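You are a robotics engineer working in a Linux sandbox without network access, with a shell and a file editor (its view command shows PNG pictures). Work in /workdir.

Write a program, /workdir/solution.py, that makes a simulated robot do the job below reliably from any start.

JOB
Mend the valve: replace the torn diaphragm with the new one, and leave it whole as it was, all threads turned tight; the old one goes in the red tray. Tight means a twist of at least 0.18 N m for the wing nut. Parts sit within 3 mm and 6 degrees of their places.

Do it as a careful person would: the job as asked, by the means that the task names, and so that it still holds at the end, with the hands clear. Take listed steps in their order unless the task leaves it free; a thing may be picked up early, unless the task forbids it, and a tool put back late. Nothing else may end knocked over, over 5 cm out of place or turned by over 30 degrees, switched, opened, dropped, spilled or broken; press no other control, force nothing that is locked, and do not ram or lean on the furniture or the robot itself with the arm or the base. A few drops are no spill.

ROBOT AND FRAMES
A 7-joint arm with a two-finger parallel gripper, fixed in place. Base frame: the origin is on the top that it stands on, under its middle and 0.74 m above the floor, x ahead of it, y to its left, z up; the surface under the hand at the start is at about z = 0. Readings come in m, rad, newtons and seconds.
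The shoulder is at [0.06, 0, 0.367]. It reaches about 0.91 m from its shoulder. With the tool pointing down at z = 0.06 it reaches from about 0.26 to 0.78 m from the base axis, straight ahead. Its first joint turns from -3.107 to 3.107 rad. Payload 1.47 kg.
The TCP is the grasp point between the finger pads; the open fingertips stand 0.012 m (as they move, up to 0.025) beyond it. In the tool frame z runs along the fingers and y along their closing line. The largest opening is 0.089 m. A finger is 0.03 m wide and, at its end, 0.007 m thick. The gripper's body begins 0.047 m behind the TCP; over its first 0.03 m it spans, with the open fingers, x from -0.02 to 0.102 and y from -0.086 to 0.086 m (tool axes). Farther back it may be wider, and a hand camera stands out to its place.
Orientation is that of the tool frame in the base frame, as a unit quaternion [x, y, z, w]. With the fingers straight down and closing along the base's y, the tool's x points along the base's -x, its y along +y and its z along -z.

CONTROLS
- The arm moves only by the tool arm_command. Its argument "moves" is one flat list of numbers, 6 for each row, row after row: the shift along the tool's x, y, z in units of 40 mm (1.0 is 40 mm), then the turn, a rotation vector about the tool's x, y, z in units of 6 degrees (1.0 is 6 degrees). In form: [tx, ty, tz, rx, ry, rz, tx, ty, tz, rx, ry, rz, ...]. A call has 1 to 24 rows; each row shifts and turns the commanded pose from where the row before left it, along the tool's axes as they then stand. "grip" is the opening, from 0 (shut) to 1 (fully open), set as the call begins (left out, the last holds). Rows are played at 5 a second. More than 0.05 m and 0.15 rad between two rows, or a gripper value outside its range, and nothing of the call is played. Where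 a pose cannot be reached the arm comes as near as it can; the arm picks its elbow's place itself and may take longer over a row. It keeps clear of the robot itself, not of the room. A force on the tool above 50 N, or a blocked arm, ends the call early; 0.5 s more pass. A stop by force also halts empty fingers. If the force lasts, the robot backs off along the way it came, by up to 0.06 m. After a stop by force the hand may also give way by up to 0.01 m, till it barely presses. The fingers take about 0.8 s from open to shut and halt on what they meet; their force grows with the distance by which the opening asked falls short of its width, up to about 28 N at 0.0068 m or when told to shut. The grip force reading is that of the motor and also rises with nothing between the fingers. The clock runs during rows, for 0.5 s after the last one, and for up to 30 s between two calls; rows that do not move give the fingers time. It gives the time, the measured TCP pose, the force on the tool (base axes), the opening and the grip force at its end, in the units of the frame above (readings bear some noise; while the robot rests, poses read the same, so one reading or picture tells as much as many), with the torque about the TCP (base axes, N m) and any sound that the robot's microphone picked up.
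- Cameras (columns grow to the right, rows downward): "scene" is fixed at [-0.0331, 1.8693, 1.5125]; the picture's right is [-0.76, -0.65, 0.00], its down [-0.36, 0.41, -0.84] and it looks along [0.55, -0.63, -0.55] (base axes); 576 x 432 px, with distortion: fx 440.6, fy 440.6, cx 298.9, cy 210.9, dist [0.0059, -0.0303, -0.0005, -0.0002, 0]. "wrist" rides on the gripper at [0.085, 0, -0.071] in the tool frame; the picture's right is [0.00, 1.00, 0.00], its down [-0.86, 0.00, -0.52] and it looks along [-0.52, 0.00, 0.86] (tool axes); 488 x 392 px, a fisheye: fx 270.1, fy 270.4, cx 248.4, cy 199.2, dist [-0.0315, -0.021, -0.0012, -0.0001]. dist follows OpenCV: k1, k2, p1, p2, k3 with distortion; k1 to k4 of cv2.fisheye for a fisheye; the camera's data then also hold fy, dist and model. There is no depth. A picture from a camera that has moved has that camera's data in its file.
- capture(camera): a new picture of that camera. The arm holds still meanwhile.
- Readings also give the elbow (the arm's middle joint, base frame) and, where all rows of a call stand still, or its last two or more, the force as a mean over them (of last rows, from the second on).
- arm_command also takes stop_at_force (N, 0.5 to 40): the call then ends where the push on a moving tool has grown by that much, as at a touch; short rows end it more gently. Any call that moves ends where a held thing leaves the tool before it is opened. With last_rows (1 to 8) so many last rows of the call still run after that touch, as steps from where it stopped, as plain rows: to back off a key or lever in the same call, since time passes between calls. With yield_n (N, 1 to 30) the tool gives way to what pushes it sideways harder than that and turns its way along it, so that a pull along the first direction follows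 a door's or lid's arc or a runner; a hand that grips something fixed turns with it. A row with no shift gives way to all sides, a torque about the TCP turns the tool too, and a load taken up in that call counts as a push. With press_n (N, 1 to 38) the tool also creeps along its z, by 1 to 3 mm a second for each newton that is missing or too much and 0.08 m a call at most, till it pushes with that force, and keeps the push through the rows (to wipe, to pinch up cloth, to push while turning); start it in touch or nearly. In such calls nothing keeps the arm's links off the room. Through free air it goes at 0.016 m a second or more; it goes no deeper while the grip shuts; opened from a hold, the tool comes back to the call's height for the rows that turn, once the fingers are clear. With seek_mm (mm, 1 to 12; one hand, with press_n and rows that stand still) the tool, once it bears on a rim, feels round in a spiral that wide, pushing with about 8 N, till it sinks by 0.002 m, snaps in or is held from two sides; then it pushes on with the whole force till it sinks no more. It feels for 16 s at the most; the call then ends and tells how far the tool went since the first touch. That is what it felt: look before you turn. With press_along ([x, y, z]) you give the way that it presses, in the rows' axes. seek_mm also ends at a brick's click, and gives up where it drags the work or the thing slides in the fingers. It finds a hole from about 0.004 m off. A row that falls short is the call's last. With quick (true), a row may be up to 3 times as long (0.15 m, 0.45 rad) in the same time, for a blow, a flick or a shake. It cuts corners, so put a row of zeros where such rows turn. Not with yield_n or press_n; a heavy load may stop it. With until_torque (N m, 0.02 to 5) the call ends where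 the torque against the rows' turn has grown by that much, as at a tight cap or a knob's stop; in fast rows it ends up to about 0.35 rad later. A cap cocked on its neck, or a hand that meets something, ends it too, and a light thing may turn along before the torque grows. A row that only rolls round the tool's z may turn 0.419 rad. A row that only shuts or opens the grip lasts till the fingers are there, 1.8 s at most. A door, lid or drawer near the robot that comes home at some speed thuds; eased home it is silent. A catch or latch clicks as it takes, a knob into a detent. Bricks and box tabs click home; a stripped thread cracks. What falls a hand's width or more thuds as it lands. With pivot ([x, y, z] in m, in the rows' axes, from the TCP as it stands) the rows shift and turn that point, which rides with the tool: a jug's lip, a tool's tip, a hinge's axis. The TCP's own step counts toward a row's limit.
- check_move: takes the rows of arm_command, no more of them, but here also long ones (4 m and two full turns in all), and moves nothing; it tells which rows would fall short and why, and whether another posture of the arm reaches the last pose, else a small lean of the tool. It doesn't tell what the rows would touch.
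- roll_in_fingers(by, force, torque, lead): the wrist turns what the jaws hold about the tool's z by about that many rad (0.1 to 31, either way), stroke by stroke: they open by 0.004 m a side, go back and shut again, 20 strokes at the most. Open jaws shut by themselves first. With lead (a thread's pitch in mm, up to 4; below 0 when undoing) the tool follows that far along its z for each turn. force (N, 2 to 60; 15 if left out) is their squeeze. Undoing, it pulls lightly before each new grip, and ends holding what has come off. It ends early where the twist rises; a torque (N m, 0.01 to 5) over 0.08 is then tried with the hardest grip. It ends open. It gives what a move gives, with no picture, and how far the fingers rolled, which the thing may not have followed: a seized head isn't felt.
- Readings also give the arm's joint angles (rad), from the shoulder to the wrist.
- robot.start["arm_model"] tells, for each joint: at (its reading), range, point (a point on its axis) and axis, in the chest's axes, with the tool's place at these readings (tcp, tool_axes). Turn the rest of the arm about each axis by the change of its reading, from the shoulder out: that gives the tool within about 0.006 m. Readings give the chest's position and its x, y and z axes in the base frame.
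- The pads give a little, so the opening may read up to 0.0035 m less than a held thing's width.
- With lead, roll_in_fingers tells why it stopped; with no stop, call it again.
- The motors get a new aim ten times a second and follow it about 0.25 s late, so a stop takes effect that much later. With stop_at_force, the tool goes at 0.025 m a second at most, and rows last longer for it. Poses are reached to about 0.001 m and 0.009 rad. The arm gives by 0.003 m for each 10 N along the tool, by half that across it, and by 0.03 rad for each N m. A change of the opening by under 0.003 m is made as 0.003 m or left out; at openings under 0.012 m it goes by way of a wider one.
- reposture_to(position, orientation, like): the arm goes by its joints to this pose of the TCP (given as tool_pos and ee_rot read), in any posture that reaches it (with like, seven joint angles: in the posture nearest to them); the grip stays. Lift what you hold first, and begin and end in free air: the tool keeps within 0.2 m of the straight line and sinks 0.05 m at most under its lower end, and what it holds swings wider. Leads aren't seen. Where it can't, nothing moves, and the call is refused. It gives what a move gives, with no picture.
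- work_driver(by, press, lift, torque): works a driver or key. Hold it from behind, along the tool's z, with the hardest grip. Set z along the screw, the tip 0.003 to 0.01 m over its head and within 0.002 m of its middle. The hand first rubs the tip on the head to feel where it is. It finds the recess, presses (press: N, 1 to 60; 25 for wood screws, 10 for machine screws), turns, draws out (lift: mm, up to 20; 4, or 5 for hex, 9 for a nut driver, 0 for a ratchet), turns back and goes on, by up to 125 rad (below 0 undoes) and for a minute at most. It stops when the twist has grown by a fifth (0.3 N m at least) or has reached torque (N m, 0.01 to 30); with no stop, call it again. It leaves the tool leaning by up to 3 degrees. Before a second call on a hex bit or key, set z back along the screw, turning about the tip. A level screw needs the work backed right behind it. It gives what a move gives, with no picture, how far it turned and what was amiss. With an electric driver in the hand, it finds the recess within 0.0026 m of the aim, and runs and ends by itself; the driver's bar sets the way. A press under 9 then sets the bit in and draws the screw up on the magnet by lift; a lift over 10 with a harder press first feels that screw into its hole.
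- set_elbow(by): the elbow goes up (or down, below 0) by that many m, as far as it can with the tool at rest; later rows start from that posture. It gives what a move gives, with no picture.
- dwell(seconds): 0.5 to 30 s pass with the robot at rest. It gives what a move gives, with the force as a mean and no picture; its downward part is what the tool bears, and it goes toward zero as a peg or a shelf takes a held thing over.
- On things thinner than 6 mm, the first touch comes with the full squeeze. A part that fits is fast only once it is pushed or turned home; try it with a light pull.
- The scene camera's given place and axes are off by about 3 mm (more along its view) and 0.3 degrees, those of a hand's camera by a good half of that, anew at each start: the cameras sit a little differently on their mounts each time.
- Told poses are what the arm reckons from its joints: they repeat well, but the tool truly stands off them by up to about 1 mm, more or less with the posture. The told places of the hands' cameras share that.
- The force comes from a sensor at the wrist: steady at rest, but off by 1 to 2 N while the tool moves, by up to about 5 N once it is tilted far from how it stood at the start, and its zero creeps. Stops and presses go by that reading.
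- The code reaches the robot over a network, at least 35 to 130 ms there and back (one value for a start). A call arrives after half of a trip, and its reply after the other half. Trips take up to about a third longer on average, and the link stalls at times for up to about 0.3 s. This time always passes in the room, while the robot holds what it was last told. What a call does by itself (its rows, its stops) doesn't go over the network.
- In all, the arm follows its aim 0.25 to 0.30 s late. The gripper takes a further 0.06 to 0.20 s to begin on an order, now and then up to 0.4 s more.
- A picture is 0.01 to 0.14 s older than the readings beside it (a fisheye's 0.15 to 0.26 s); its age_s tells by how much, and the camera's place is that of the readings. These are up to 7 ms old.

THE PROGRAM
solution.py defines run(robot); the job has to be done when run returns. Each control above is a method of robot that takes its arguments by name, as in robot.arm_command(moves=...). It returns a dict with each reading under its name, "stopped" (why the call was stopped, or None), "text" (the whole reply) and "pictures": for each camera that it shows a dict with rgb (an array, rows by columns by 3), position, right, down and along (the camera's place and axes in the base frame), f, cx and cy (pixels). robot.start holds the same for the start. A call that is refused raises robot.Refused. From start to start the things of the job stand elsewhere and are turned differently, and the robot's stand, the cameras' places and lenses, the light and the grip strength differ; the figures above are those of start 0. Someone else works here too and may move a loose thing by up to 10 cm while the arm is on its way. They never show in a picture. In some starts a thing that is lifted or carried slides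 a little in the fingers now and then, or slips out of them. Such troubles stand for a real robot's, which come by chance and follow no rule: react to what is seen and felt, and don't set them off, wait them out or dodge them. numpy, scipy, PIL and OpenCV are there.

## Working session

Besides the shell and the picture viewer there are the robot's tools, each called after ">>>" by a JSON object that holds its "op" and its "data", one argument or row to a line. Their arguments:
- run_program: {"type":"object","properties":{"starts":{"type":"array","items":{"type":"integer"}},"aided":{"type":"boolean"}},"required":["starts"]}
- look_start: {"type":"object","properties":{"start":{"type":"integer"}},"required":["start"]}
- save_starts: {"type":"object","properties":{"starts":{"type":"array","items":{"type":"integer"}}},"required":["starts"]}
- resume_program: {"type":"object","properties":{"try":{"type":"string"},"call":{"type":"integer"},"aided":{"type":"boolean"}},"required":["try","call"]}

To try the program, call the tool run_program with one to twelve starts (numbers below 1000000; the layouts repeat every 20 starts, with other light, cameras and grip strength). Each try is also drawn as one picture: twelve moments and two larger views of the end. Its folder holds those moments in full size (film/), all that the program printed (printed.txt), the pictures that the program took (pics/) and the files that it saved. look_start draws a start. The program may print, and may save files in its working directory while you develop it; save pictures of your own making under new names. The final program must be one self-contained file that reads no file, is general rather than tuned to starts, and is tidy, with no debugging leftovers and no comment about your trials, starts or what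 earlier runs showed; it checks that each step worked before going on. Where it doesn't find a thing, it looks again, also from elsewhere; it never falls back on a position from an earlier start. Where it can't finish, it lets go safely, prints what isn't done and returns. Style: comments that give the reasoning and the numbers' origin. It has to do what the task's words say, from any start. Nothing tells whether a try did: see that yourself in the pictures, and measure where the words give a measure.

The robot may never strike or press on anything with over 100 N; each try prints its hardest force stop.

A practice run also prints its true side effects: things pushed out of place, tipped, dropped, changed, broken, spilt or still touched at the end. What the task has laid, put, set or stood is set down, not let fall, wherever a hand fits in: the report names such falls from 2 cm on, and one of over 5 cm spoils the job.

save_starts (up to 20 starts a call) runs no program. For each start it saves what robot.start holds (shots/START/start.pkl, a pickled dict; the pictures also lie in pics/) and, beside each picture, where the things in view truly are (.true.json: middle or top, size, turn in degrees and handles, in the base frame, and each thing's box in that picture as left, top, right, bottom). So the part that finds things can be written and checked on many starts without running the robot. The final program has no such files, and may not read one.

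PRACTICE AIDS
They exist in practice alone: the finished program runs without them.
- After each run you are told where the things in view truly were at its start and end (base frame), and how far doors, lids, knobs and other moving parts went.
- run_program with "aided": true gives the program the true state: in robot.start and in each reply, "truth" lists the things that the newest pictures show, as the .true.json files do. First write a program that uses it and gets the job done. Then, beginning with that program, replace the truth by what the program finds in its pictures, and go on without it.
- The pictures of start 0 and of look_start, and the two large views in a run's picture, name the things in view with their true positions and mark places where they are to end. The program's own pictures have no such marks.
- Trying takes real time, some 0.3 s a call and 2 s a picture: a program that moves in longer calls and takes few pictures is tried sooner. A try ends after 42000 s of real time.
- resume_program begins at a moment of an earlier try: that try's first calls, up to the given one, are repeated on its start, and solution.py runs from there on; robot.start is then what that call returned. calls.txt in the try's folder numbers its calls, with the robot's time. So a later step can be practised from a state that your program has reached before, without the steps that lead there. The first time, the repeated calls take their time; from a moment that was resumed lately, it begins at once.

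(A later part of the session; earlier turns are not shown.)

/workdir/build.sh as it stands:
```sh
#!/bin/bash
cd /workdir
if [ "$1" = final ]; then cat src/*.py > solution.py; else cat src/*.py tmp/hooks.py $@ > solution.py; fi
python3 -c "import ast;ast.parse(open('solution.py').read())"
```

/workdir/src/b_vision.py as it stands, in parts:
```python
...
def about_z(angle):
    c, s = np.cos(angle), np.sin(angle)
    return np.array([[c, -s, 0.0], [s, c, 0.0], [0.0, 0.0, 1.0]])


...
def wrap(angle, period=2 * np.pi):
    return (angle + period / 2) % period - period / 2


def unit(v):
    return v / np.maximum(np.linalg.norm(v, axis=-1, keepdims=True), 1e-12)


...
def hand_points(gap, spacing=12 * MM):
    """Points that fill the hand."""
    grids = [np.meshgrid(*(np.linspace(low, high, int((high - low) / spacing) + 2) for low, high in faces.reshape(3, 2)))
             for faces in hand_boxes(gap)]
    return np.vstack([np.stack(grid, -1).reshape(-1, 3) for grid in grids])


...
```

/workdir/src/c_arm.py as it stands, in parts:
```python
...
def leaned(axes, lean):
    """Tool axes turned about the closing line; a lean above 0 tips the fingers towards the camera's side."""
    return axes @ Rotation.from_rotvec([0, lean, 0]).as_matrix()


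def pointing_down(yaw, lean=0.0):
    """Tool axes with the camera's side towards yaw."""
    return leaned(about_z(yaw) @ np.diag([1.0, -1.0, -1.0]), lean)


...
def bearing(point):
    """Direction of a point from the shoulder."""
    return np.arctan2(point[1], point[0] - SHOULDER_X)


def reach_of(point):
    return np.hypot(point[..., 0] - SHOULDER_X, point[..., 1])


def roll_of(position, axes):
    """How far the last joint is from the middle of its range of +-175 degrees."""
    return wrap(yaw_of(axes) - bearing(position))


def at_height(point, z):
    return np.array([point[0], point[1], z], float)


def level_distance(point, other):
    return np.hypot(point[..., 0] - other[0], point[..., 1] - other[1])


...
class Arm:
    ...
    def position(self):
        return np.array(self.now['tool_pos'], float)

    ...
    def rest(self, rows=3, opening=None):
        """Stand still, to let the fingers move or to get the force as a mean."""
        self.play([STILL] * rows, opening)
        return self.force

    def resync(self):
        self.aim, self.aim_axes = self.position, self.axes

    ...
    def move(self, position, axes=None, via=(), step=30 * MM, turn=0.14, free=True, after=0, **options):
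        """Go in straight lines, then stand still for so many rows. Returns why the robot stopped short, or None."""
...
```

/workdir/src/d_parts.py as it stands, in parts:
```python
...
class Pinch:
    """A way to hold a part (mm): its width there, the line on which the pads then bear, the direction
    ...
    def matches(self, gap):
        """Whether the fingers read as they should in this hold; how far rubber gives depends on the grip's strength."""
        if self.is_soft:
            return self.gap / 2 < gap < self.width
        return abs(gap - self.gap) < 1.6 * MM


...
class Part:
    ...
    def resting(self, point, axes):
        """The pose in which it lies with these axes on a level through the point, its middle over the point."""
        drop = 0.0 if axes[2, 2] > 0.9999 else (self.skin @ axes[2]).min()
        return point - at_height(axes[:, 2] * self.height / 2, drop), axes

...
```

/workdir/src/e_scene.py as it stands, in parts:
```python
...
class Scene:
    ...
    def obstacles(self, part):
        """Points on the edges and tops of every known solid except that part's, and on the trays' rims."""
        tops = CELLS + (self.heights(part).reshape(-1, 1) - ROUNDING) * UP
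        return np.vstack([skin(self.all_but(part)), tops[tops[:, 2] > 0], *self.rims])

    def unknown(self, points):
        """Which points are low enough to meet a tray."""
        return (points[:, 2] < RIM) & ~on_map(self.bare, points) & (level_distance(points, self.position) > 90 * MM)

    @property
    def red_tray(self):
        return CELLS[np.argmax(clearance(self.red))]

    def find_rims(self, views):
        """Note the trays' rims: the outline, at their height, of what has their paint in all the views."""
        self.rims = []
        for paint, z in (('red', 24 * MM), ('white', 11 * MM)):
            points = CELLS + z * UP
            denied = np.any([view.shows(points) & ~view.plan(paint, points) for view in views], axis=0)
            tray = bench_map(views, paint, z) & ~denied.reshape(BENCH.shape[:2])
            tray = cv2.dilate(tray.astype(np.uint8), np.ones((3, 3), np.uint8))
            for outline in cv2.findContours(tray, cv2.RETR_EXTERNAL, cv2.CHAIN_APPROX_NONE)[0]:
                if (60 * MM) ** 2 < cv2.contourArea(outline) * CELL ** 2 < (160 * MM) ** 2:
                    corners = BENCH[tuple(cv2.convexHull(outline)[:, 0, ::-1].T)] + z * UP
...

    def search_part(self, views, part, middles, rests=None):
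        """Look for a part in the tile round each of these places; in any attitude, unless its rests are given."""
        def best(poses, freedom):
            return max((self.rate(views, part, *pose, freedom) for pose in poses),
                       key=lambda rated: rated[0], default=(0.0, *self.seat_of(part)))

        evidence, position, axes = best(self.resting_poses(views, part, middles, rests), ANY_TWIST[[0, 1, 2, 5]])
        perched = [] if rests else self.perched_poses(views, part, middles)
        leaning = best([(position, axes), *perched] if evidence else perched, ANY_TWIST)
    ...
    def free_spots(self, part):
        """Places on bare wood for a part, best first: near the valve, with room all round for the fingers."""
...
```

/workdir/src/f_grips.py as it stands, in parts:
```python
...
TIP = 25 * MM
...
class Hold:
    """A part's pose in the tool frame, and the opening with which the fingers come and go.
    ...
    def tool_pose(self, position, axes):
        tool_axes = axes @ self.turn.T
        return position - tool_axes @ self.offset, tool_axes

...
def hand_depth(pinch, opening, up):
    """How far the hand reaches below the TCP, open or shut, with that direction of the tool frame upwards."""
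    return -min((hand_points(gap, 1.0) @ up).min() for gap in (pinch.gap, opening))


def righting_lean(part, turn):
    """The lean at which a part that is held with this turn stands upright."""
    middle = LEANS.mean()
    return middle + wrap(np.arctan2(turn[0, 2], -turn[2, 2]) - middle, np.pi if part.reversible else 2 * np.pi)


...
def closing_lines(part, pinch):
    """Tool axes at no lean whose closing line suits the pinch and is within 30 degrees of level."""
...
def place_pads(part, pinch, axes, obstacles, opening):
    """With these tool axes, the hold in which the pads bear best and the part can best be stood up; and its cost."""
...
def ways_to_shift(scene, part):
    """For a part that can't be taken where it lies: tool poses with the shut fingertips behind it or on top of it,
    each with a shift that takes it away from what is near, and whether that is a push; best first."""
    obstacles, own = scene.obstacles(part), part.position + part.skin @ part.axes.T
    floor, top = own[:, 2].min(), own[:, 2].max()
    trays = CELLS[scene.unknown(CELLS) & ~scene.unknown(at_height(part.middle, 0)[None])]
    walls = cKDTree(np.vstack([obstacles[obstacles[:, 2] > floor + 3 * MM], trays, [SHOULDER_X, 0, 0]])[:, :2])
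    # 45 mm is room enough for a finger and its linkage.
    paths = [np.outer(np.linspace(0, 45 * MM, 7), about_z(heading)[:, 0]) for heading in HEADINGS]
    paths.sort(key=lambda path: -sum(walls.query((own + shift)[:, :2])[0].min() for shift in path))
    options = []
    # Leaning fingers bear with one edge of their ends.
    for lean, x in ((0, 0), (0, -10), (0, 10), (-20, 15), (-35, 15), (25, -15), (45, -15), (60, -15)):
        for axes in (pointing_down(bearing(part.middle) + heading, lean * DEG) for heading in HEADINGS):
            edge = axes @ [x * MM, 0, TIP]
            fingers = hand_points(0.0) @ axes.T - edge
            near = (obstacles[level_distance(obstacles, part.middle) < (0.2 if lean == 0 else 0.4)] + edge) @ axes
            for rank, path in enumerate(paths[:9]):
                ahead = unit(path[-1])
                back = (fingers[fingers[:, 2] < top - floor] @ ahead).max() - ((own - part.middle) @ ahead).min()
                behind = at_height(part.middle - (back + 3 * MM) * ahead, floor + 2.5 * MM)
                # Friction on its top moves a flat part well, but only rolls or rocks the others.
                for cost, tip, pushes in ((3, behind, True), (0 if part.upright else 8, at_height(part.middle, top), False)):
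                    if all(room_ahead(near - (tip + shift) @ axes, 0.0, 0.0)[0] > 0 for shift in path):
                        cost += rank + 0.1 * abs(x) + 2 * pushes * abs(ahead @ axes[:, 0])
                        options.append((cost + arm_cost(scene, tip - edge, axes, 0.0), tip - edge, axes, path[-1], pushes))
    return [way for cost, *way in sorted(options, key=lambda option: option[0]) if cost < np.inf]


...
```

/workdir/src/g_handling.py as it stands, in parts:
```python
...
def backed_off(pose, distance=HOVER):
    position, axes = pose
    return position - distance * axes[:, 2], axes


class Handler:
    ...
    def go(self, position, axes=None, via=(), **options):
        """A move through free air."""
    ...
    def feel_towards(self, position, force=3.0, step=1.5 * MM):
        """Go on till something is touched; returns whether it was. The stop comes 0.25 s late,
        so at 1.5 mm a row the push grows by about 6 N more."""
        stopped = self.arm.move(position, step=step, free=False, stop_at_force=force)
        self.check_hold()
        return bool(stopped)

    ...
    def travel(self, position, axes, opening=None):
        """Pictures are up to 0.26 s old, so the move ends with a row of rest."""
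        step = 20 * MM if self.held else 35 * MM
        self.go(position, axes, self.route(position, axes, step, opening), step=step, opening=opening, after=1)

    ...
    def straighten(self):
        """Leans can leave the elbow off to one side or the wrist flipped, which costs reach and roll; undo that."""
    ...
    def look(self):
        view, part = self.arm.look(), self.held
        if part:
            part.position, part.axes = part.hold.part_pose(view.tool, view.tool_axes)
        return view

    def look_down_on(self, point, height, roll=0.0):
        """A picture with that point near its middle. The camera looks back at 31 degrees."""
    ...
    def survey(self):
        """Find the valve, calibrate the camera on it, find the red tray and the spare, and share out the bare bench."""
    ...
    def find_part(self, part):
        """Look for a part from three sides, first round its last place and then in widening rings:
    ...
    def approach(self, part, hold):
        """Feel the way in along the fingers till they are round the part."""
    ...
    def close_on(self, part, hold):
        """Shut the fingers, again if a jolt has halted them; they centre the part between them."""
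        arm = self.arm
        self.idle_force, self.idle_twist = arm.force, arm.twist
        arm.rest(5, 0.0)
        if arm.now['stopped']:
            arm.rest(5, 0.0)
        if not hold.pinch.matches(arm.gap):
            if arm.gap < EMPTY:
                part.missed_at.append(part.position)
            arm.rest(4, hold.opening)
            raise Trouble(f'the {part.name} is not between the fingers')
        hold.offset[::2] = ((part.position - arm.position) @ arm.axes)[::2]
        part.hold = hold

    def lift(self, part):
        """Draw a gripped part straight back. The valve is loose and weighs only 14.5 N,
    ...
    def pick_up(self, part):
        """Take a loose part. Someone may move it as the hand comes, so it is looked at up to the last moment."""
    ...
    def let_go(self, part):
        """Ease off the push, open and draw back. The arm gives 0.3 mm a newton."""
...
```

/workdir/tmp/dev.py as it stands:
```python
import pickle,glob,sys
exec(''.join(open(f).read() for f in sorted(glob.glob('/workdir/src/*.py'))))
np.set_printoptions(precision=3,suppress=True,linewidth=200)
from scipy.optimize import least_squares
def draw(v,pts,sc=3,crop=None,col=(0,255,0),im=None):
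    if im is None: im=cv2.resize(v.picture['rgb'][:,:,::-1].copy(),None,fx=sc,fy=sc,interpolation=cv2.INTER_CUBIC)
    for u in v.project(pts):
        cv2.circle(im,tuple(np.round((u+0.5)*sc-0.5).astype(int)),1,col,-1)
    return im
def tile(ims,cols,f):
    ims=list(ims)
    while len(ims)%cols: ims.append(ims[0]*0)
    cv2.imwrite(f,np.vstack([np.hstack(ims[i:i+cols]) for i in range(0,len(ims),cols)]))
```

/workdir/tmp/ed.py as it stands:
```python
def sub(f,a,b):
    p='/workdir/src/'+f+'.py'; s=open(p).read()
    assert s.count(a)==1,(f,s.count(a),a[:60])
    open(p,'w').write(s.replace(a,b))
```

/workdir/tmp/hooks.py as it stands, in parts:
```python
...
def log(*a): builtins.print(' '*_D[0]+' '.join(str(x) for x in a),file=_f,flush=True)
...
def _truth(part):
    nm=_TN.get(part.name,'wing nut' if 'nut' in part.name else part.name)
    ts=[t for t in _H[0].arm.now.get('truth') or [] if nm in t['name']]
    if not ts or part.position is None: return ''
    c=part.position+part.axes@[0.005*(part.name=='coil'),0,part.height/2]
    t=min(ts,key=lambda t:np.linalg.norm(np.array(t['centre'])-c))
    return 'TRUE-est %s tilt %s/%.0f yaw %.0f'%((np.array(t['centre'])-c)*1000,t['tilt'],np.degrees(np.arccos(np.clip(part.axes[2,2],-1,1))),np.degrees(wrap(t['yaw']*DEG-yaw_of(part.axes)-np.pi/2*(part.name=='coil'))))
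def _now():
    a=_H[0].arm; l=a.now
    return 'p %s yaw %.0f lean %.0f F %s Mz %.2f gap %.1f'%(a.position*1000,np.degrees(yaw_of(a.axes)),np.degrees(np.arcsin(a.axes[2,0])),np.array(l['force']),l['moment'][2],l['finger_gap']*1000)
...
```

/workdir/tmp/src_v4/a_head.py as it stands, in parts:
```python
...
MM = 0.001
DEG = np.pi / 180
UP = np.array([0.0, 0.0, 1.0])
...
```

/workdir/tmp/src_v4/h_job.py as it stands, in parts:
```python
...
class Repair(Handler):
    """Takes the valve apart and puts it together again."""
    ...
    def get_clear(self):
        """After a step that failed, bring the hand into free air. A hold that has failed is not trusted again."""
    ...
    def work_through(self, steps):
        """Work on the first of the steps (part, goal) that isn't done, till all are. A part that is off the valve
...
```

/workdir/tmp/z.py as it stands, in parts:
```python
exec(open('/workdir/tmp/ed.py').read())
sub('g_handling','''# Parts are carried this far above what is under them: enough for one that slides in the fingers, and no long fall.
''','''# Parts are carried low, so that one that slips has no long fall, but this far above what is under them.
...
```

```bash
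cd /workdir; for r in 60 62 66; do echo "== $r"; grep -E "RESULT|DROP|hold pinch|search_part.*True| X (approach|close_on|lift|set_down|pick_up)|shift_clear|close_on.*nut|let_go.*nut|50 N" runs/031_start$r/log.txt | sed -n '/DROP/,$p' | sed -E 's/ +/ /g; s/(first|second) wing nut/N/g; s/\| p.*//; s/search_part/S/; s/cpu.*//; s/F \[.*\] Mz [^ ]+//; s/TRUE-est/err/' | cut -c1-120 > tmp/l$r.txt; grep -E "RESULT" tmp/l$r.txt; done; cat tmp/l60.txt | head -120
```

```text
== 60
RESULT N 1 ok after 1 searches
RESULT N 0 ok after 2 searches
RESULT N 1 ok after 5 searches
RESULT N 1 ok after 1 searches
RESULT N 0 GAVE UP
RESULT N 1 ok after 2 searches
== 62
RESULT N 1 ok after 1 searches
RESULT N 0 ok after 2 searches
RESULT N 1 ok after 2 searches
RESULT N 1 ok after 2 searches
RESULT N 0 ok after 2 searches
RESULT N 1 ok after 3 searches
== 66
RESULT N 1 ok after 1 searches
RESULT N 0 ok after 1 searches
RESULT N 1 ok after 1 searches
RESULT N 1 ok after 2 searches
RESULT N 0 ok after 3 searches
RESULT N 1 GAVE UP
DROP N at [108.2 -25. 100.9]
 c204 p27 S(N:lost) -> True at [475.4 74.1 0. ] tilt 0 err [-0.4 -0.1 0. ] tilt 0/0 yaw 179 
 c213 p29 close_on(N:lost) -> p [474.2 73. 27.5] yaw 71 lean -0  gap 12.2 
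 c221 p29 let_go(N:hand) -> p [358.7 183.3 69.7] yaw 31 lean 0  gap 36.4 
RESULT N 1 ok after 1 searches
 c230 p32 close_on(N:lost) -> p [360.8 184.3 27.1] yaw 32 lean 0  gap 12.2 
DROP N at [280. -35.3 74.9]
 c247 p35 S(N:lost) -> True at [315.7 147.8 16. ] tilt 180 err [-0.7 0.2 -0. ] tilt 180/180 yaw -0 
 hold pinch 0 offset [-5. 0. 16.5] opening 32 righting 152
 c256 p36 close_on(N:lost) -> p [325.6 155.6 28.9] yaw 39 lean -28  gap 12.2 
 c264 p36 let_go(N:hand) -> p [323.5 230.7 46.6] yaw -11 lean 62  gap 32.4 
 c273 p39 S(N:lost) -> True at [364.7 223. 0. ] tilt 0 err [-0.7 -0. 0. ] tilt 0/0 yaw -0 
RESULT N 0 ok after 2 searches
 c280 p41 close_on(N:lost) -> p [364.5 222.5 27.3] yaw -8 lean -0  gap 12.2 
DROP N at [ 58.9 -9.6 138.6]
 c294 p44 S(N:lost) -> True at [462.9 10.8 9.2] tilt 121 err [-0.2 0.3 -0.1] tilt 121/121 yaw -180 
 hold pinch 1 offset [-19.7 -0. 15.2] opening 48 righting 121
 c302 p45 close_on(N:lost) -> p [446.8 21.1 24.9] yaw 147 lean -0  gap 28.4 
 c310 p45 let_go(N:hand) -> p [362.2 208.7 65.4] yaw 35 lean 31  gap 47.9 
 c319 p48 S(N:lost) -> True at [374.9 215. 5.7] tilt 90 err [-0.7 -0.2 0.3] tilt 90/90 yaw -179 
 hold pinch 1 offset [-16.5 -0. 18.6] opening 48 righting 90
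 c326 X close_on(N:lost) the N is not between the fingers 
c326 X pick_up(N:loose) the N is not between the fingers 
 c337 p52 S(N:lost) -> True at [369.5 226.6 9.2] tilt 121 err [-0.2 -0.5 -0.1] tilt 121/121 yaw 179 
 hold pinch 1 offset [-1.5 0. 22.1] opening 48 righting 93
 c344 p53 close_on(N:lost) -> p [368.5 238.6 28.7] yaw 92 lean -28  gap 28.4 
 c352 p53 let_go(N:hand) -> p [362. 122.2 42.1] yaw 91 lean 65  gap 47.9 
 c361 p56 S(N:lost) -> True at [362.1 170.5 9.2] tilt 121 err [ 0.3 0.9 -0.1] tilt 121/121 yaw -179 
 hold pinch 1 offset [-1.5 -0. 22.1] opening 48 righting 93
 c367 p57 close_on(N:lost) -> p [366.6 160.2 28.7] yaw -67 lean -28  gap 28.4 
 c376 p57 let_go(N:hand) -> p [362.4 121.5 42.6] yaw 92 lean 65  gap 47.9 
 c385 p60 S(N:lost) -> True at [360.7 181.6 0. ] tilt 0 err [-0.7 0.4 0. ] tilt 0/0 yaw -179 
RESULT N 1 ok after 5 searches
c388 X pick_up(N:loose) the N is not where it was 
 c397 p64 S(N:lost) -> True at [417.4 104.4 0. ] tilt 0 err [-0.4 0.6 0. ] tilt 0/0 yaw 179 
 c406 p66 close_on(N:lost) -> p [417.2 104. 26.9] yaw 10 lean 0  gap 12.2 
DROP N at [ 82.4 -8.8 128.2]
 c420 p69 S(N:lost) -> True at [486.5 36.5 0. ] tilt 0 err [-0.5 0.5 -0. ] tilt 0/0 yaw 178 
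 hold pinch 1 offset [-8.4 -0. 33.5] opening 37 righting -20
 c427 p70 close_on(N:lost) -> p [468.2 44.6 28.5] yaw 153 lean -20  gap 28.4 
 c435 p70 let_go(N:hand) -> p [389. 201.5 68.4] yaw 31 lean -20  gap 37.1 
RESULT N 1 ok after 1 searches
 c444 p73 close_on(N:lost) -> p [360.6 183.2 26.3] yaw -57 lean 0  gap 12.2 
DROP N at [279. -34.4 74.4]
 c461 p76 S(N:lost) -> True at [344.9 164.3 9.2] tilt 121 err [ 0.4 0.1 -0.1] tilt 121/121 yaw -180 
 hold pinch 1 offset [20.4 -0. 15.2] opening 48 righting -121
 c467 p77 close_on(N:lost) -> p [338.9 145.4 24.8] yaw 72 lean 0  gap 28.4 
 c475 p77 let_go(N:hand) -> p [381.2 183.7 66.5] yaw 2 lean -31  gap 47.9 
 c484 p80 S(N:lost) -> True at [366.6 181.4 5.7] tilt 90 err [-0.6 0.8 0.3] tilt 90/90 yaw -179 
 hold pinch 1 offset [-16.5 0. 18.6] opening 48 righting 90
 c493 X close_on(N:lost) the N is not between the fingers 
c493 X pick_up(N:loose) the N is not between the fingers 
 c503 p84 S(N:lost) -> True at [383.7 170.2 9.2] tilt 121 err [-0.4 0.7 -0.1] tilt 121/121 yaw 180 
 hold pinch 1 offset [-1.5 -0. 24. ] opening 48 righting 86
 c510 X close_on(N:lost) the N is not between the fingers 
c510 X pick_up(N:loose) the N is not between the fingers 
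 c523 p88 S(N:lost) -> True at [378. 172.2 5.7] tilt 90 err [0.1 0.6 0.3] tilt 90/90 yaw -179 
 hold pinch 1 offset [-16.5 -0. 18.6] opening 48 righting 90
 ! c529 1528.3 stopped in row 1: the force on the tool passed its limit at 50 N (the readings are from after the stop); 
 c531 X close_on(N:lost) the N is not between the fingers 
c531 X pick_up(N:loose) the N is not between the fingers 
 c541 p92 S(N:lost) -> True at [362. 161. 9.2] tilt 121 err [-0.5 0.3 -0.1] tilt 121/121 yaw -178 
 c547 p92 shift_clear(N:loose) -> p [368.3 150.7 73.2] yaw 58 lean -0  gap 0.0 
c547 X pick_up(N:loose) the N lay out of the fingers' reach 
 c556 p95 S(N:lost) -> True at [356.6 164.6 9.2] tilt 121 err [-0.3 0.1 -0.1] tilt 121/121 yaw -179 
 hold pinch 1 offset [20.4 0. 15.2] opening 48 righting -121
 c564 p96 close_on(N:lost) -> p [337.1 155.9 25. ] yaw 24 lean 0  gap 28.4 
 c572 p96 let_go(N:hand) -> p [380.5 185. 66.1] yaw 2 lean -31  gap 47.9 
 c581 p99 S(N:lost) -> True at [368.7 187. 5.7] tilt 90 err [ 0.2 -0.1 0.3] tilt 90/90 yaw 176 
 hold pinch 1 offset [-16.5 -0. 18.6] opening 48 righting 90
 c589 X close_on(N:lost) the N is not between the fingers 
c589 X pick_up(N:loose) the N is not between the fingers 
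RESULT N 0 GAVE UP
 c603 p101 close_on(N:valve) -> p [577.7 -55.5 102.1] yaw -40 lean -0  gap 12.2 
 c607 p101 close_on(N:valve) -> p [577.9 -55.8 102. ] yaw -96 lean -0  gap 11.5 
 c611 p101 close_on(N:valve) -> p [577.9 -55.5 102.1] yaw -96 lean 0  gap 11.5 
 c616 p101 close_on(N:valve) -> p [578. -55.8 102.4] yaw -96 lean 0  gap 11.5 
 c620 p101 close_on(N:valve) -> p [577.9 -55.6 103.2] yaw -96 lean -0  gap 11.5 
 c626 p101 close_on(N:valve) -> p [577.9 -55.3 104.1] yaw -96 lean 0  gap 11.5 
 c631 p101 close_on(N:valve) -> p [577.7 -56.2 104.4] yaw -96 lean 0  gap 11.5 
 c636 p101 close_on(N:valve) -> p [577.6 -55.8 104.1] yaw -96 lean 0  gap 11.5 
 c640 p101 close_on(N:valve) -> p [577.8 -55.8 104.7] yaw -96 lean -0  gap 11.5 
 c647 p101 close_on(N:valve) -> p [577.6 -55.7 105.3] yaw -96 lean -0  gap 11.5 
 c651 p101 close_on(N:valve) -> p [577.6 -55.9 105.9] yaw -96 lean -0  gap 11.5 
 c655 p101 close_on(N:valve) -> p [577.7 -55.9 105.8] yaw -96 lean 0  gap 11.5 
 c663 p101 close_on(N:valve) -> p [577.6 -56. 106. ] yaw -96 lean -0  gap 11.5 
 c677 p101 let_go(N:hand) -> p [550.8 240.2 68.1] yaw 26 lean -0  gap 36.0 
 c686 p104 close_on(N:lost) -> p [551.8 240.1 26.9] yaw 8 lean 0  gap 12.2 
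DROP N at [ -5.9 -54.7 119. ]
 c700 p107 S(N:lost) -> True at [583.2 21.8 3.3] tilt 38 err [-0.4 -0.5 0.4] tilt 36/38 yaw 178 
 hold pinch 0 offset [-14.1 -1. 23.3] opening 32 righting 36
 c711 p108 close_on(N:lost) -> p [591.6 32.3 26.8] yaw 55 lean -0  gap 11.9 
 c720 p108 let_go(N:hand) -> p [525.7 229.2 62.6] yaw 26 lean 36  gap 32.0 
 c729 p111 S(N:lost) -> True at [552.4 242.4 0. ] tilt 0 err [-0.4 -0.4 0. ] tilt 0/0 yaw -179 
RESULT N 1 ok after 2 searches
```

```bash
cd /workdir && for r in 62 66; do echo == $r; grep -v -E "close_on\(N:(valve|lost)\) -> .*gap 1[12]|X pick_up.*(not between|in the way)" tmp/l$r.txt | sed -E 's/ err .* tilt/ /; s/(-?[0-9]+)\.[0-9]?([] ])/\1\2/g' | cut -c1-100 | head -75; done; sed -n '323,328p' runs/031_start60/calls.txt | cut -c1-300
```

```text
== 62
DROP N at [ 32 -46 118]
 c151 p19 S(N:lost) -> True at [395 35 14] tilt 0  0/0 yaw 179 
 hold pinch 0 offset [-12 -0 25] opening 21 righting -0
 c166 p20 let_go(N:hand) -> p [357 222 67] yaw 37 lean 0  gap 21 
RESULT N 1 ok after 1 searches
DROP N at [ 57 -237 74]
 c191 p26 S(N:lost) -> True at [303 241 16 ] tilt 180  180/180 yaw -0 
 hold pinch 0 offset [-5 0 16] opening 32 righting 152
 c207 p27 let_go(N:hand) -> p [500 232 46] yaw 27 lean 62  gap 32 
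 c216 p30 S(N:lost) -> True at [537 251 0 ] tilt 0  0/0 yaw -179 
RESULT N 0 ok after 2 searches
DROP N at [ 17 -17 158 ]
 c237 p35 S(N:lost) -> True at [369 33 21] tilt 90  90/90 yaw 1 
 c243 p35 shift_clear(N:loose) -> p [377 49 89] yaw 155 lean 0  gap 0 
c243 X pick_up(N:loose) the N lay out of the fingers' reach 
 c252 p38 S(N:lost) -> True at [367 46 0 ] tilt 0  0/0 yaw -0 
 hold pinch 1 offset [-6 -0 30] opening 37 righting -0
 c260 p39 close_on(N:lost) -> p [366 52 30] yaw 98 lean -0  gap 27 
 c268 p39 let_go(N:hand) -> p [557 262 71] yaw 28 lean -0  gap 36 
RESULT N 1 ok after 2 searches
DROP N at [ 6 -24 157]
 c290 p45 S(N:lost) -> True at [408 57 5] tilt 90  90/90 yaw -176 
 c297 p45 shift_clear(N:loose) -> p [400 102 69] yaw 68 lean -0  gap 0 
c297 X pick_up(N:loose) the N lay out of the fingers' reach 
 c306 p48 S(N:lost) -> True at [406 63 0 ] tilt 0  0/0 yaw -180 
 hold pinch 1 offset [-1 -0 30] opening 48 righting -0
 c313 p49 close_on(N:lost) -> p [406 65 30] yaw 116 lean 0  gap 27 
 c321 p49 let_go(N:hand) -> p [553 260 72] yaw 28 lean 0  gap 48 
RESULT N 1 ok after 2 searches
DROP N at [-149 -255 74]
 c351 p55 S(N:lost) -> True at [507 303 16 ] tilt 180 
 hold pinch 0 offset [-5 0 16] opening 32 righting 152
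 c367 p56 let_go(N:hand) -> p [500 233 46] yaw 28 lean 62  gap 32 
 c376 p59 S(N:lost) -> True at [536 252 0 ] tilt 0  0/0 yaw -180 
RESULT N 0 ok after 2 searches
DROP N at [ 4 -27 157]
 c397 p64 S(N:lost) -> True at [379 44 5] tilt 90  90/90 yaw 180 
 c404 p64 shift_clear(N:loose) -> p [380 101 70] yaw 53 lean 0  gap 0 
c404 X pick_up(N:loose) the N lay out of the fingers' reach 
 c413 p67 S(N:lost) -> True at [379 44 5] tilt 90  90/90 yaw 179 
 c419 p67 shift_clear(N:loose) -> p [379 100 72] yaw 54 lean -0  gap 0 
c419 X pick_up(N:loose) the N lay out of the fingers' reach 
 c428 p70 S(N:lost) -> True at [373 59 5] tilt 90  90/90 yaw 180 
 hold pinch 1 offset [-4 0 30] opening 37 righting -32
 c434 p71 close_on(N:lost) -> p [390 76 25] yaw -135 lean 58  gap 27 
 c443 p71 let_go(N:hand) -> p [389 221 65] yaw 7 lean -32  gap 37 
RESULT N 1 ok after 3 searches
== 66
DROP N at [ 34 -45 120]
 c152 p19 S(N:lost) -> True at [532 -15 7] tilt 61  65/61 yaw 179 
 hold pinch 0 offset [-17 0 25] opening 32 righting 51
 c168 p20 let_go(N:hand) -> p [555 69 56] yaw -8 lean 51  gap 32 
RESULT N 1 ok after 1 searches
DROP N at [ 34 -158 74]
 c196 p26 S(N:lost) -> True at [602 47 0 ] tilt 0  0/0 yaw -179 
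RESULT N 0 ok after 1 searches
c199 X pick_up(N:loose) the N is not where it was 
 c209 p30 S(N:lost) -> True at [663 -25 -0] tilt 0  0/0 yaw 179 
DROP N at [ 31 -10 155]
 c234 p35 S(N:lost) -> True at [503 -50 74] tilt 0  0/0 yaw -180 
 hold pinch 1 offset [ 0 -0 30] opening 48 righting -0
 c240 p36 close_on(N:lost) -> p [503 -50 104] yaw -23 lean -0  gap 28 
 c248 p36 let_go(N:hand) -> p [595 64 70 ] yaw 7 lean 0  gap 48 
RESULT N 1 ok after 1 searches
DROP N at [ 36 -39 118]
 c270 p42 S(N:lost) -> True at [520 -24 14] tilt 0  0/0 yaw -180 
 hold pinch 0 offset [-9 -0 29] opening 32 righting -0
 c275 X approach(N:lost) something is in the way to the N 
 c284 p46 S(N:lost) -> True at [520 -24 14] tilt 0  0/0 yaw -179 
 hold pinch 0 offset [14 -0 26] opening 21 righting -28
 c300 p47 let_go(N:hand) -> p [598 84 66] yaw 82 lean -28  gap 21 
RESULT N 1 ok after 2 searches
DROP N at [ 35 -157 74]
 c329 p53 S(N:lost) -> True at [541 38 16 ] tilt 180  180/180 yaw 0 
 hold pinch 0 offset [-5 -0 16] opening 32 righting 152
 c344 p54 let_go(N:hand) -> p [538 71 45] yaw -8 lean 62  gap 32 
 c353 p57 S(N:lost) -> True at [567 76 9] tilt 121  121/121 yaw 179 
 hold pinch 1 offset [-1 0 27] opening 48 righting -63
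 c362 p58 close_on(N:lost) -> p [549 84 25] yaw -26 lean 58  gap 28 
 c370 p58 let_go(N:hand) -> p [444 150 63] yaw -33 lean -35  gap 48 
 c379 p61 S(N:lost) -> True at [405 176 0 ] tilt 0  0/0 yaw 179 
RESULT N 0 ok after 3 searches
DROP N at [ 55 -12 130]
 c403 p66 S(N:lost) -> True at [400 4 0 ] tilt 0  0/0 yaw 179 
 c409 p66 shift_clear(N:loose) -> p [390 -30 70] yaw -45 lean 25  gap 0 
c409 X pick_up(N:loose) the N lay out of the fingers' reach 
 c419 p69 S(N:lost) -> True at [400 -1 5] tilt 90  90/90 yaw -179 
 c428 p69 shift_clear(N:loose) -> p [396 -36 73] yaw 148 lean -0  gap 0 
c428 X pick_up(N:loose) the N lay out of the fingers' reach 
 c437 p72 S(N:lost) -> True at [383 -26 5] tilt 90  90/90 yaw 1 
 c443 p72 shift_clear(N:loose) -> p [352 -30 73] yaw 101 lean 0  gap 0 
c443 X pick_up(N:loose) the N lay out of the fingers' reach 
 c452 p75 S(N:lost) -> True at [337 -30 5] tilt 90  90/90 yaw -3 
 hold pinch 1 offset [-16 -0 18] opening 48 righting 90
 c462 X close_on(N:lost) the N is not between the fingers 
 c473 p79 S(N:lost) -> True at [353 -33 5] tilt 90  90/90 yaw -2 
 hold pinch 1 offset [-10 -0 18] opening 48 righting 90
 c480 X close_on(N:lost) the N is not between the fingers 
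 c491 p83 S(N:lost) -> True at [351 -38 5] tilt 90  90/90 yaw -1 
 hold pinch 1 offset [-3 0 18] opening 48 righting 90
 c498 X close_on(N:lost) the N is not between the fingers 
 c509 p87 S(N:lost) -> True at [346 -41 5] tilt 90  90/90 yaw -3 
 c515 p87 shift_clear(N:loose) -> p [357 -50 73] yaw -114 lean -0  gap 0 
c515 X pick_up(N:loose) the N lay out of the fingers' reach 
RESULT N 1 GAVE UP
 c605 p88 let_go(N:hand) -> p [607 140 68] yaw 14 lean -0  gap 35 
323 817.4 s arm_command
324 821.4 s arm_command
325 823.8 s arm_command
326 826.0 s arm_command
327 827.4 s arm_command
328 829.0 s arm_command
```

```bash
cd /workdir && cat > tmp/x_side.py <<'E'


# ---- experiment: grips on a nut that lies on its hub
def print(*a): log('PRINT',*a)
def _see(self,part):
    self.straighten()
    v=self.look_down_on(part.position,0.19,100*DEG)
    ts=[t for t in self.arm.now['truth'] if 'wing nut' in t['name'] and t['centre'][2]<.04]
    at=at_height(ts[0]['centre'],0) if ts else at_height(part.position,0)
    vs=[v]+[self.look_down_on(at,0.19,r*DEG) for r in (0,-100)]
    part.where='lost'; part.missed_at=[]; part.failed_grips=[]
    if not self.scene.search_part(vs,part,[at],part.rests): self.find_part(part)
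    return int(round(np.degrees(np.arccos(np.clip(part.axes[2,2],-1,1)))))
def _take(self,part,hold):
    self.travel(*backed_off(hold.tool_pose(part.position,part.axes)),hold.opening); part.where='lost'
    self.approach(part,hold); self.close_on(part,hold); self.lift(part)
def _put(self,part,tilt):
    spot=part.spot0; hold=part.hold; w=righting_lean(part,hold.turn)
    lean=min((w-tilt*DEG,w+tilt*DEG),key=lambda l:abs(l-15*DEG)); lean=np.clip(lean,-35*DEG,65*DEG)
    axes=pointing_down(bearing(spot),lean); position=hold.tool_pose(*part.resting(spot,axes@hold.turn))[0]
    position[2]=max(position[2],hand_depth(hold.pinch,hold.opening,axes[2]))
    self.travel(position+25*MM*UP,axes); self.feel_towards(position-8*MM*UP); self.let_go(part)
def _best(self,part,pinch,lean,spare=20*MM):
    o=[place_pads(part,pinch,leaned(l,lean),self.scene.obstacles(part),pinch.width+spare) for l in closing_lines(part,pinch)]
    o=[(c+abs(roll_of(*h.tool_pose(part.position,part.axes))),h) for c,h in o if c<np.inf and abs(roll_of(*h.tool_pose(part.position,part.axes)))<165*DEG]
    return min(o,key=lambda x:x[0])[1]
def _prep(self,part):
    for _ in range(5):
        t=_see(self,part)
        if t==90: return True
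        try:
            if t==180: self.pick_up(part)
            else: _take(self,part,_best(self,part,part.pinches[1],0.0))
            _put(self,part,90)
        except (Trouble,ValueError) as e: log('prep',e); self.get_clear()
def _trial(self,part,kind,val):
    arm=self.arm; d=part.axes[:,2]; w=part.axes[:,0]*np.sign(part.axes[2,0])   # w points to the raised wing
    wl=unit(at_height(w,0))
    def frame(y):
        o=[np.column_stack([x,s*y,np.cross(x,s*y)]) for s in (1,-1) for x in [unit(np.cross(UP,s*y))]]
        return min(o,key=lambda a:abs(roll_of(part.position,a)))
    if kind in('wing','light'):
        axes=frame(wl*np.cos(val*DEG)+UP*np.sin(val*DEG)); opening=36*MM
        c=part.position+d*12.4*MM; pos=c-axes[:,2]*TIP
        low=min((pos+hand_points(g,1.0)@axes.T)[:,2].min() for g in (.028,opening)); pos=pos+axes[:,2]*(low+.8*MM)/-axes[2,2]
    elif kind=='axial':
        axes=frame(d); opening=32*MM; pos=at_height(part.position+d*8*MM,TIP+1*MM)
    else:
        axes=frame(d); opening=0.0; pos=at_height(part.position+d*val*MM,TIP+11.5*MM)
    self.travel(*backed_off((pos,axes)),opening); part.where='lost'; self.look()
    if kind=='roll':
        self.feel_towards(pos+4*MM*UP,4.,3*MM); self.feel_towards(pos-5*MM*UP,2.)
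        log('touch',_now()); arm.move(arm.aim-d*22*MM,step=2*MM,free=False,press_n=4); log('rolled',_now())
        arm.resync(); self.go(arm.aim+40*MM*UP); return
    self.feel_towards(pos,4.,2.5*MM); log('down',_now()); self.look()
    for g in ([26.5*MM,25*MM,0.] if kind=='light' else [0.]):
        arm.rest(5,g); log('TRIAL closed',g,_now(),'grip %.0f'%arm.now['grip_force'],arm.now['stopped'])
    self.look()
    arm.move(arm.aim+25*MM*UP,step=3*MM,free=False,after=2); log('TRIAL lifted',_now()); self.look()
    if kind=='axial' and arm.gap>.012:
        pinch=Pinch(16,(0,0,8),(0,0,8)); turn=axes.T@part.axes
        part.hold=Hold(pinch,(part.position-pos)@axes,turn,opening); part.where='hand'
        spot=part.spot0; lean=min(np.arange(-35,66)*DEG,key=lambda l:-abs((pointing_down(0,l)@turn)[2,0]))
        ax=pointing_down(bearing(spot),lean); p=part.hold.tool_pose(*part.resting(spot,ax@turn))[0]
        p[2]=max(p[2],hand_depth(pinch,opening,ax[2])); log('wing up',(ax@turn)[2,0])
        self.travel(p+25*MM*UP,ax); self.feel_towards(p-8*MM*UP); self.let_go(part); return
    arm.move(pos+1*MM*UP,step=2*MM,free=False,stop_at_force=4); arm.rest(4,40*MM); arm.resync(); self.go(arm.aim+50*MM*UP)
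def _lab(self):
    sc=self.scene; P=list(sc.parts.values()); self.survey()
    self.work_through([(p,'bench') for p in P[:3]]); nut=P[2]
    nut.spot0=max(sc.free_spots(nut),key=lambda s:min(reach_of(s),.55)+.3*min(level_distance(s,p.position) for p in P[:2]+P[3:4]))
    for kind,val in [('wing',0),('wing',10),('light',0),('axial',0),('roll',2),('wing',19),('roll',6),('axial',0),('wing',-8),('roll',2)]:
        if not _prep(self,nut): log('RESULT no prep'); continue
        log('TRIAL',kind,val,'p%d'%(_N[0]+1),nut.position*1000)
        try: _trial(self,nut,kind,val)
        except Trouble as e: log('TRIAL trouble',e); self.get_clear()
    _see(self,nut)
Repair.mend=_lab
E
./build.sh tmp/x_side.py
```

```text
(no output)
```

>>> {"op": "run_program", "data": {
  "starts": [60],
  "aided": true
}}

```text
start 60: the program ran to its end; ended at 795 s after 233 calls; force stops 0; side effects: none; picture: runs/032_start60/film.png
truly, at the start (base frame, m): fill valve body middle [0.546, -0.027, 0.043], turned 138.0 degrees; new diaphragm middle [0.331, -0.037, 0.013], turned 180.0 degrees; valve bonnet middle [0.546, -0.027, 0.079], turned 138.0 degrees; clamp bracket middle [0.546, -0.027, 0.072], turned 138.0 degrees; solenoid coil middle [0.549, -0.024, 0.09], turned 138.0 degrees; wing nut middle [0.578, -0.056, 0.083], turned 138.0 degrees; wing nut middle [0.514, 0.001, 0.083], turned 138.0 degrees; coil cap middle [0.546, -0.027, 0.112], turned 138.0 degrees; scrap top [0.29, -0.215, 0.004], turned 180.0 degrees; white spares tray middle [0.331, -0.037, 0.006], turned 180.0 degrees
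truly, at the end (base frame, m): fill valve body middle [0.546, -0.027, 0.043], turned 139.0 degrees; new diaphragm middle [0.331, -0.037, 0.013], turned 180.0 degrees; valve bonnet middle [0.546, -0.027, 0.079], turned 139.0 degrees; clamp bracket middle [0.546, -0.027, 0.072], turned 139.0 degrees; solenoid coil middle [0.614, 0.17, 0.015], turned 107.0 degrees; wing nut middle [0.095, -0.524, 0.005], turned -144.0 degrees; coil cap middle [0.421, 0.057, 0.006], turned 144.0 degrees; scrap top [0.29, -0.215, 0.004], turned 180.0 degrees; red tray middle [0.29, -0.215, 0.013], turned 180.0 degrees
```

```bash
cd /workdir; sed -n '/let_go(first/,$p' runs/032_start60/log.txt | grep -v -E "valve p|False|reposture" | sed -E 's/ +/ /g; s/(first|second) wing nut/N/g; s/search_part/S/; s/cpu.*//; s/TRUE-est/err/' | cut -c1-190 | head -70; cat runs/032_start60/printed.txt | tail
```

```text
 c139 p16 let_go(N:hand) -> p [363.4 191.6 68.2] yaw 33 lean -0 F [0.2 0.2 0.3] Mz 0.00 gap 36.0 
 part p17 N True [0.4 0.3] -0.5 agree 0.73 err [ 0.7 -0. -0. ] tilt 0/0 yaw 180
c146 p20 S(N:lost) -> True at [365. 191.9 0. ] tilt 0 err [-0. 0.1 0. ] tilt 0/0 yaw -180 
hold pinch 1 offset [ 0. -0. 30.4] opening 48 righting -0
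c150 p20 approach(N:lost) -> p [365.2 191.9 29.8] yaw 104 lean -0 F [ 0.6 0.3 -0.1] Mz 0.00 gap 47.9 
c151 p20 close_on(N:lost) -> p [365.4 191.9 29.8] yaw 104 lean -0 F [0.6 0.3 0.2] Mz 0.00 gap 28.1 
c153 p20 lift(N:lost) -> p [365.1 192.4 42.3] yaw 104 lean -0 F [ 0.2 0. -0.1] Mz -0.01 gap 28.1 
! c156 348.8 stopped in row 14: the held thing left the tool; the commanded pose is now the measured one thud
prep the N has slipped out of the fingers
350s c157 > get_clear()
369s c166 > find_part(N:lost)
c231 X find_part(N:lost) the N is not to be seen | p [ 67.2 -280.4 190.7] yaw 172 lean -0 F [0.6 0.4 0.4] Mz 0.02 gap 88.9 q [-1.4 -0.4 -0.2 2.9 -0.1 0.7 1.8]
PRINT Stopped: the N is not to be seen.
763s c231 > withdraw()
PRINT Not done: the torn diaphragm has not been laid in the red tray; the new diaphragm is not in its place; the N is not in its place; the coil is not in its place; the cap is not in its pl
END 
```

>>> {"op": "run_program", "data": {
  "starts": [62],
  "aided": true
}}

```text
start 62: the program ran to its end; ended at 1792 s after 771 calls; force stops 0; side effects: none; picture: runs/033_start62/film.png
truly, at the start (base frame, m): fill valve body middle [0.435, -0.013, 0.043], turned -173.0 degrees; new diaphragm middle [0.277, 0.0, 0.013], turned 178.0 degrees; valve bonnet middle [0.435, -0.013, 0.079], turned -173.0 degrees; clamp bracket middle [0.435, -0.013, 0.072], turned -173.0 degrees; solenoid coil middle [0.435, -0.008, 0.09], turned -173.0 degrees; wing nut middle [0.478, -0.007, 0.083], turned -173.0 degrees; wing nut middle [0.393, -0.018, 0.083], turned -173.0 degrees; coil cap middle [0.435, -0.013, 0.112], turned -173.0 degrees; scrap top [0.24, -0.165, 0.004], turned 180.0 degrees; valve leaflet middle [0.48, -0.38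, 0.133], turned 180.0 degrees; red tray middle [0.24, -0.165, 0.013], turned 180.0 degrees
truly, at the end (base frame, m): fill valve body middle [0.435, -0.013, 0.043], turned -173.0 degrees; new diaphragm middle [0.277, 0.0, 0.013], turned 178.0 degrees; valve bonnet middle [0.435, -0.013, 0.079], turned -173.0 degrees; clamp bracket middle [0.435, -0.013, 0.072], turned -173.0 degrees; solenoid coil middle [0.572, 0.094, 0.015], turned -80.0 degrees; wing nut middle [0.478, -0.007, 0.083], turned -173.0 degrees; wing nut middle [0.563, 0.305, 0.008], turned 114.0 degrees; coil cap middle [0.397, 0.271, 0.006], turned -51.0 degrees; scrap top [0.24, -0.165, 0.004], turned 180.0 degrees
```

```bash
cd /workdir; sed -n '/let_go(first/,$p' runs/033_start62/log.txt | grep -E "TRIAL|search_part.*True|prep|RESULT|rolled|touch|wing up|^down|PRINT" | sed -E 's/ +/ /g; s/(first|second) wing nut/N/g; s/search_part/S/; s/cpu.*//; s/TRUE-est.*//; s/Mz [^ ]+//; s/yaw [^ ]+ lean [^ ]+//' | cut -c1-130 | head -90
```

```text
c145 p17 S(N:lost) -> True at [347. 214.8 0. ] tilt 0 
c167 p20 S(N:lost) -> True at [558.3 302.9 0. ] tilt 0 
c187 p23 S(N:lost) -> True at [549.2 295.1 9.2] tilt 121 
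prep a move fell short (out of reach)
c211 p26 S(N:lost) -> True at [564.3 302.8 5.7] tilt 90 
TRIAL wing 0 p27 [564.3 302.8 5.7]
down p [553.8 296.4 24.4]  F [0. 0. 0.4]  gap 36.0
TRIAL closed 0.0 p [557.5 297.4 30.6]  F [ 0.8 -0.4 8.3]  gap 11.6 grip 28 None
TRIAL lifted p [553.4 296.4 49.9]  F [-0.2 0. 0.2]  gap 11.6
c228 p33 S(N:lost) -> True at [567.9 308.2 0. ] tilt 0 
c251 p36 S(N:lost) -> True at [561. 304. 0.] tilt 0 
c274 p39 S(N:lost) -> True at [564.4 303.3 0. ] tilt 0 
c294 p42 S(N:lost) -> True at [559.2 301.6 0. ] tilt 0 
c315 p45 S(N:lost) -> True at [558.7 303.8 0. ] tilt 0 
RESULT no prep
c335 p48 S(N:lost) -> True at [559.3 303.1 0. ] tilt 0 
c356 p51 S(N:lost) -> True at [564.2 304.1 0. ] tilt 0 
c377 p54 S(N:lost) -> True at [559.8 303.8 0. ] tilt 0 
c397 p57 S(N:lost) -> True at [560.8 305.7 0. ] tilt 0 
prep the N is not between the fingers
c412 p60 S(N:lost) -> True at [570.3 247.9 0. ] tilt 0 
RESULT no prep
c432 p63 S(N:lost) -> True at [558.5 300.8 0. ] tilt 0 
c453 p66 S(N:lost) -> True at [559.8 303.7 0. ] tilt 0 
c473 p69 S(N:lost) -> True at [559.8 303.2 0. ] tilt 0 
c493 p72 S(N:lost) -> True at [558.8 302.7 0. ] tilt 0 
c517 p75 S(N:lost) -> True at [550. 295.7 9.2] tilt 121 
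prep a move fell short (out of reach)
RESULT no prep
c545 p78 S(N:lost) -> True at [562.2 306.6 5.7] tilt 90 
TRIAL roll 2 p79 [562.2 306.6 5.7]
touch p [560.5 305.4 36.2]  F [-0.8 -0.1 0.7]  gap 0.0
rolled p [579.6 316.3 24.4]  F [-0.6 0. 0.3]  gap 0.0
c558 p82 S(N:lost) -> True at [558.5 301.8 9.2] tilt 121 
prep a move fell short (out of reach)
c583 p85 S(N:lost) -> True at [562.2 305.7 5.7] tilt 90 
TRIAL wing 19 p86 [562.2 305.7 5.7]
down p [548.2 306.8 30.5]  F [-1. 0.2 0.4]  gap 36.4
TRIAL closed 0.0 p [549.3 308.6 33.7]  F [-0.6 0.9 5.7]  gap 0.0 grip 20 None
TRIAL lifted p [547.6 306.8 54.6]  F [-1.1 -0.1 0. ]  gap 0.0
c600 p92 S(N:lost) -> True at [562.7 303.9 5.7] tilt 90 
TRIAL roll 6 p93 [562.7 303.9 5.7]
touch p [557.1 300.6 36.4]  F [-1.2 -0.1 0.5]  gap 0.0
rolled p [576.2 311.1 33.5]  F [-1. -0.3 0.3]  gap 0.0
c613 p96 S(N:lost) -> True at [567. 306.1 0. ] tilt 0 
c633 p99 S(N:lost) -> True at [558.8 303.9 0. ] tilt 0 
c654 p102 S(N:lost) -> True at [559.6 303.3 0. ] tilt 0 
c674 p105 S(N:lost) -> True at [560. 303.4 0. ] tilt 0 
c694 p108 S(N:lost) -> True at [559.5 303. 0. ] tilt 0 
RESULT no prep
c715 p111 S(N:lost) -> True at [549.6 297. 9.2] tilt 121 
prep a move fell short (out of reach)
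c739 p114 S(N:lost) -> True at [564.3 302.9 5.7] tilt 90 
TRIAL wing -8 p115 [564.3 302.9 5.7]
down p [552.2 298.8 27.4]  F [-1.1 -0.7 0.2]  gap 36.4
TRIAL closed 0.0 p [554.3 299.1 30.8]  F [ 0.2 -1.6 5.3]  gap 14.0 grip 28 None
TRIAL lifted p [552. 299.1 52.2]  F [-0.8 -0.7 -0.5]  gap 14.0
c756 p121 S(N:lost) -> True at [560.6 304.8 5.7] tilt 90 
TRIAL roll 2 p122 [560.6 304.8 5.7]
touch p [560. 303.4 35.8]  F [-0.8 -0.8 0.2]  gap 0.0
rolled p [576.3 317.8 29.6]  F [-0.9 -0.8 -0.2]  gap 0.0
c769 p125 S(N:lost) -> True at [562.5 306.4 0. ] tilt 0 
PRINT Not done: the torn diaphragm has not been laid in the red tray; the new diaphragm is not in its place; the N is not in its p
```

```bash
cd /workdir && python3 - <<'E'
exec(open('tmp/ed.py').read())
sub('g_handling','''            arm.rest(5, 0.0)
        if not hold.pinch.matches(arm.gap):
''','''            arm.rest(5, 0.0)
        # Squeezed across its wings, a nut that lies on its hub rolls up on the lower wing and ends held by the hub.
        if part.is_nut and hold.pinch is not part.pinches[0] and part.pinches[0].matches(arm.gap):
            across, floor = hold.turn[1], part.floor
            spin = about_z(wrap(np.arctan2(-across[0], across[1]), np.pi))
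            hold.pinch, hold.turn, part.axes = part.pinches[0], hold.turn @ spin, part.axes @ spin
            part.position = part.position + (floor - part.floor) * UP
        if not hold.pinch.matches(arm.gap):
''')
sub('d_parts','''    @property
    def upright(self):''','''    @property
    def floor(self):
        """The height of its lowest point."""
        return self.position[2] + (self.skin @ self.axes[2]).min()

    @property
    def upright(self):''')
sub('f_grips','''    floor, top = own[:, 2].min(), own[:, 2].max()
''','''    floor, top = part.floor, own[:, 2].max()
''')
E
python3 - <<'E'
exec(open('/workdir/tmp/st.py').read())
for a in (0.3,-0.3,2.8,1.2):
    across=np.array([np.cos(a),np.sin(a),0]); spin=about_z(wrap(np.arctan2(-across[0], across[1]), np.pi)); print(across@spin)
E
./build.sh
```

```text
[-0.  1.  0.]
[-0. -1.  0.]
[0. 1. 0.]
[0. 1. 0.]
```

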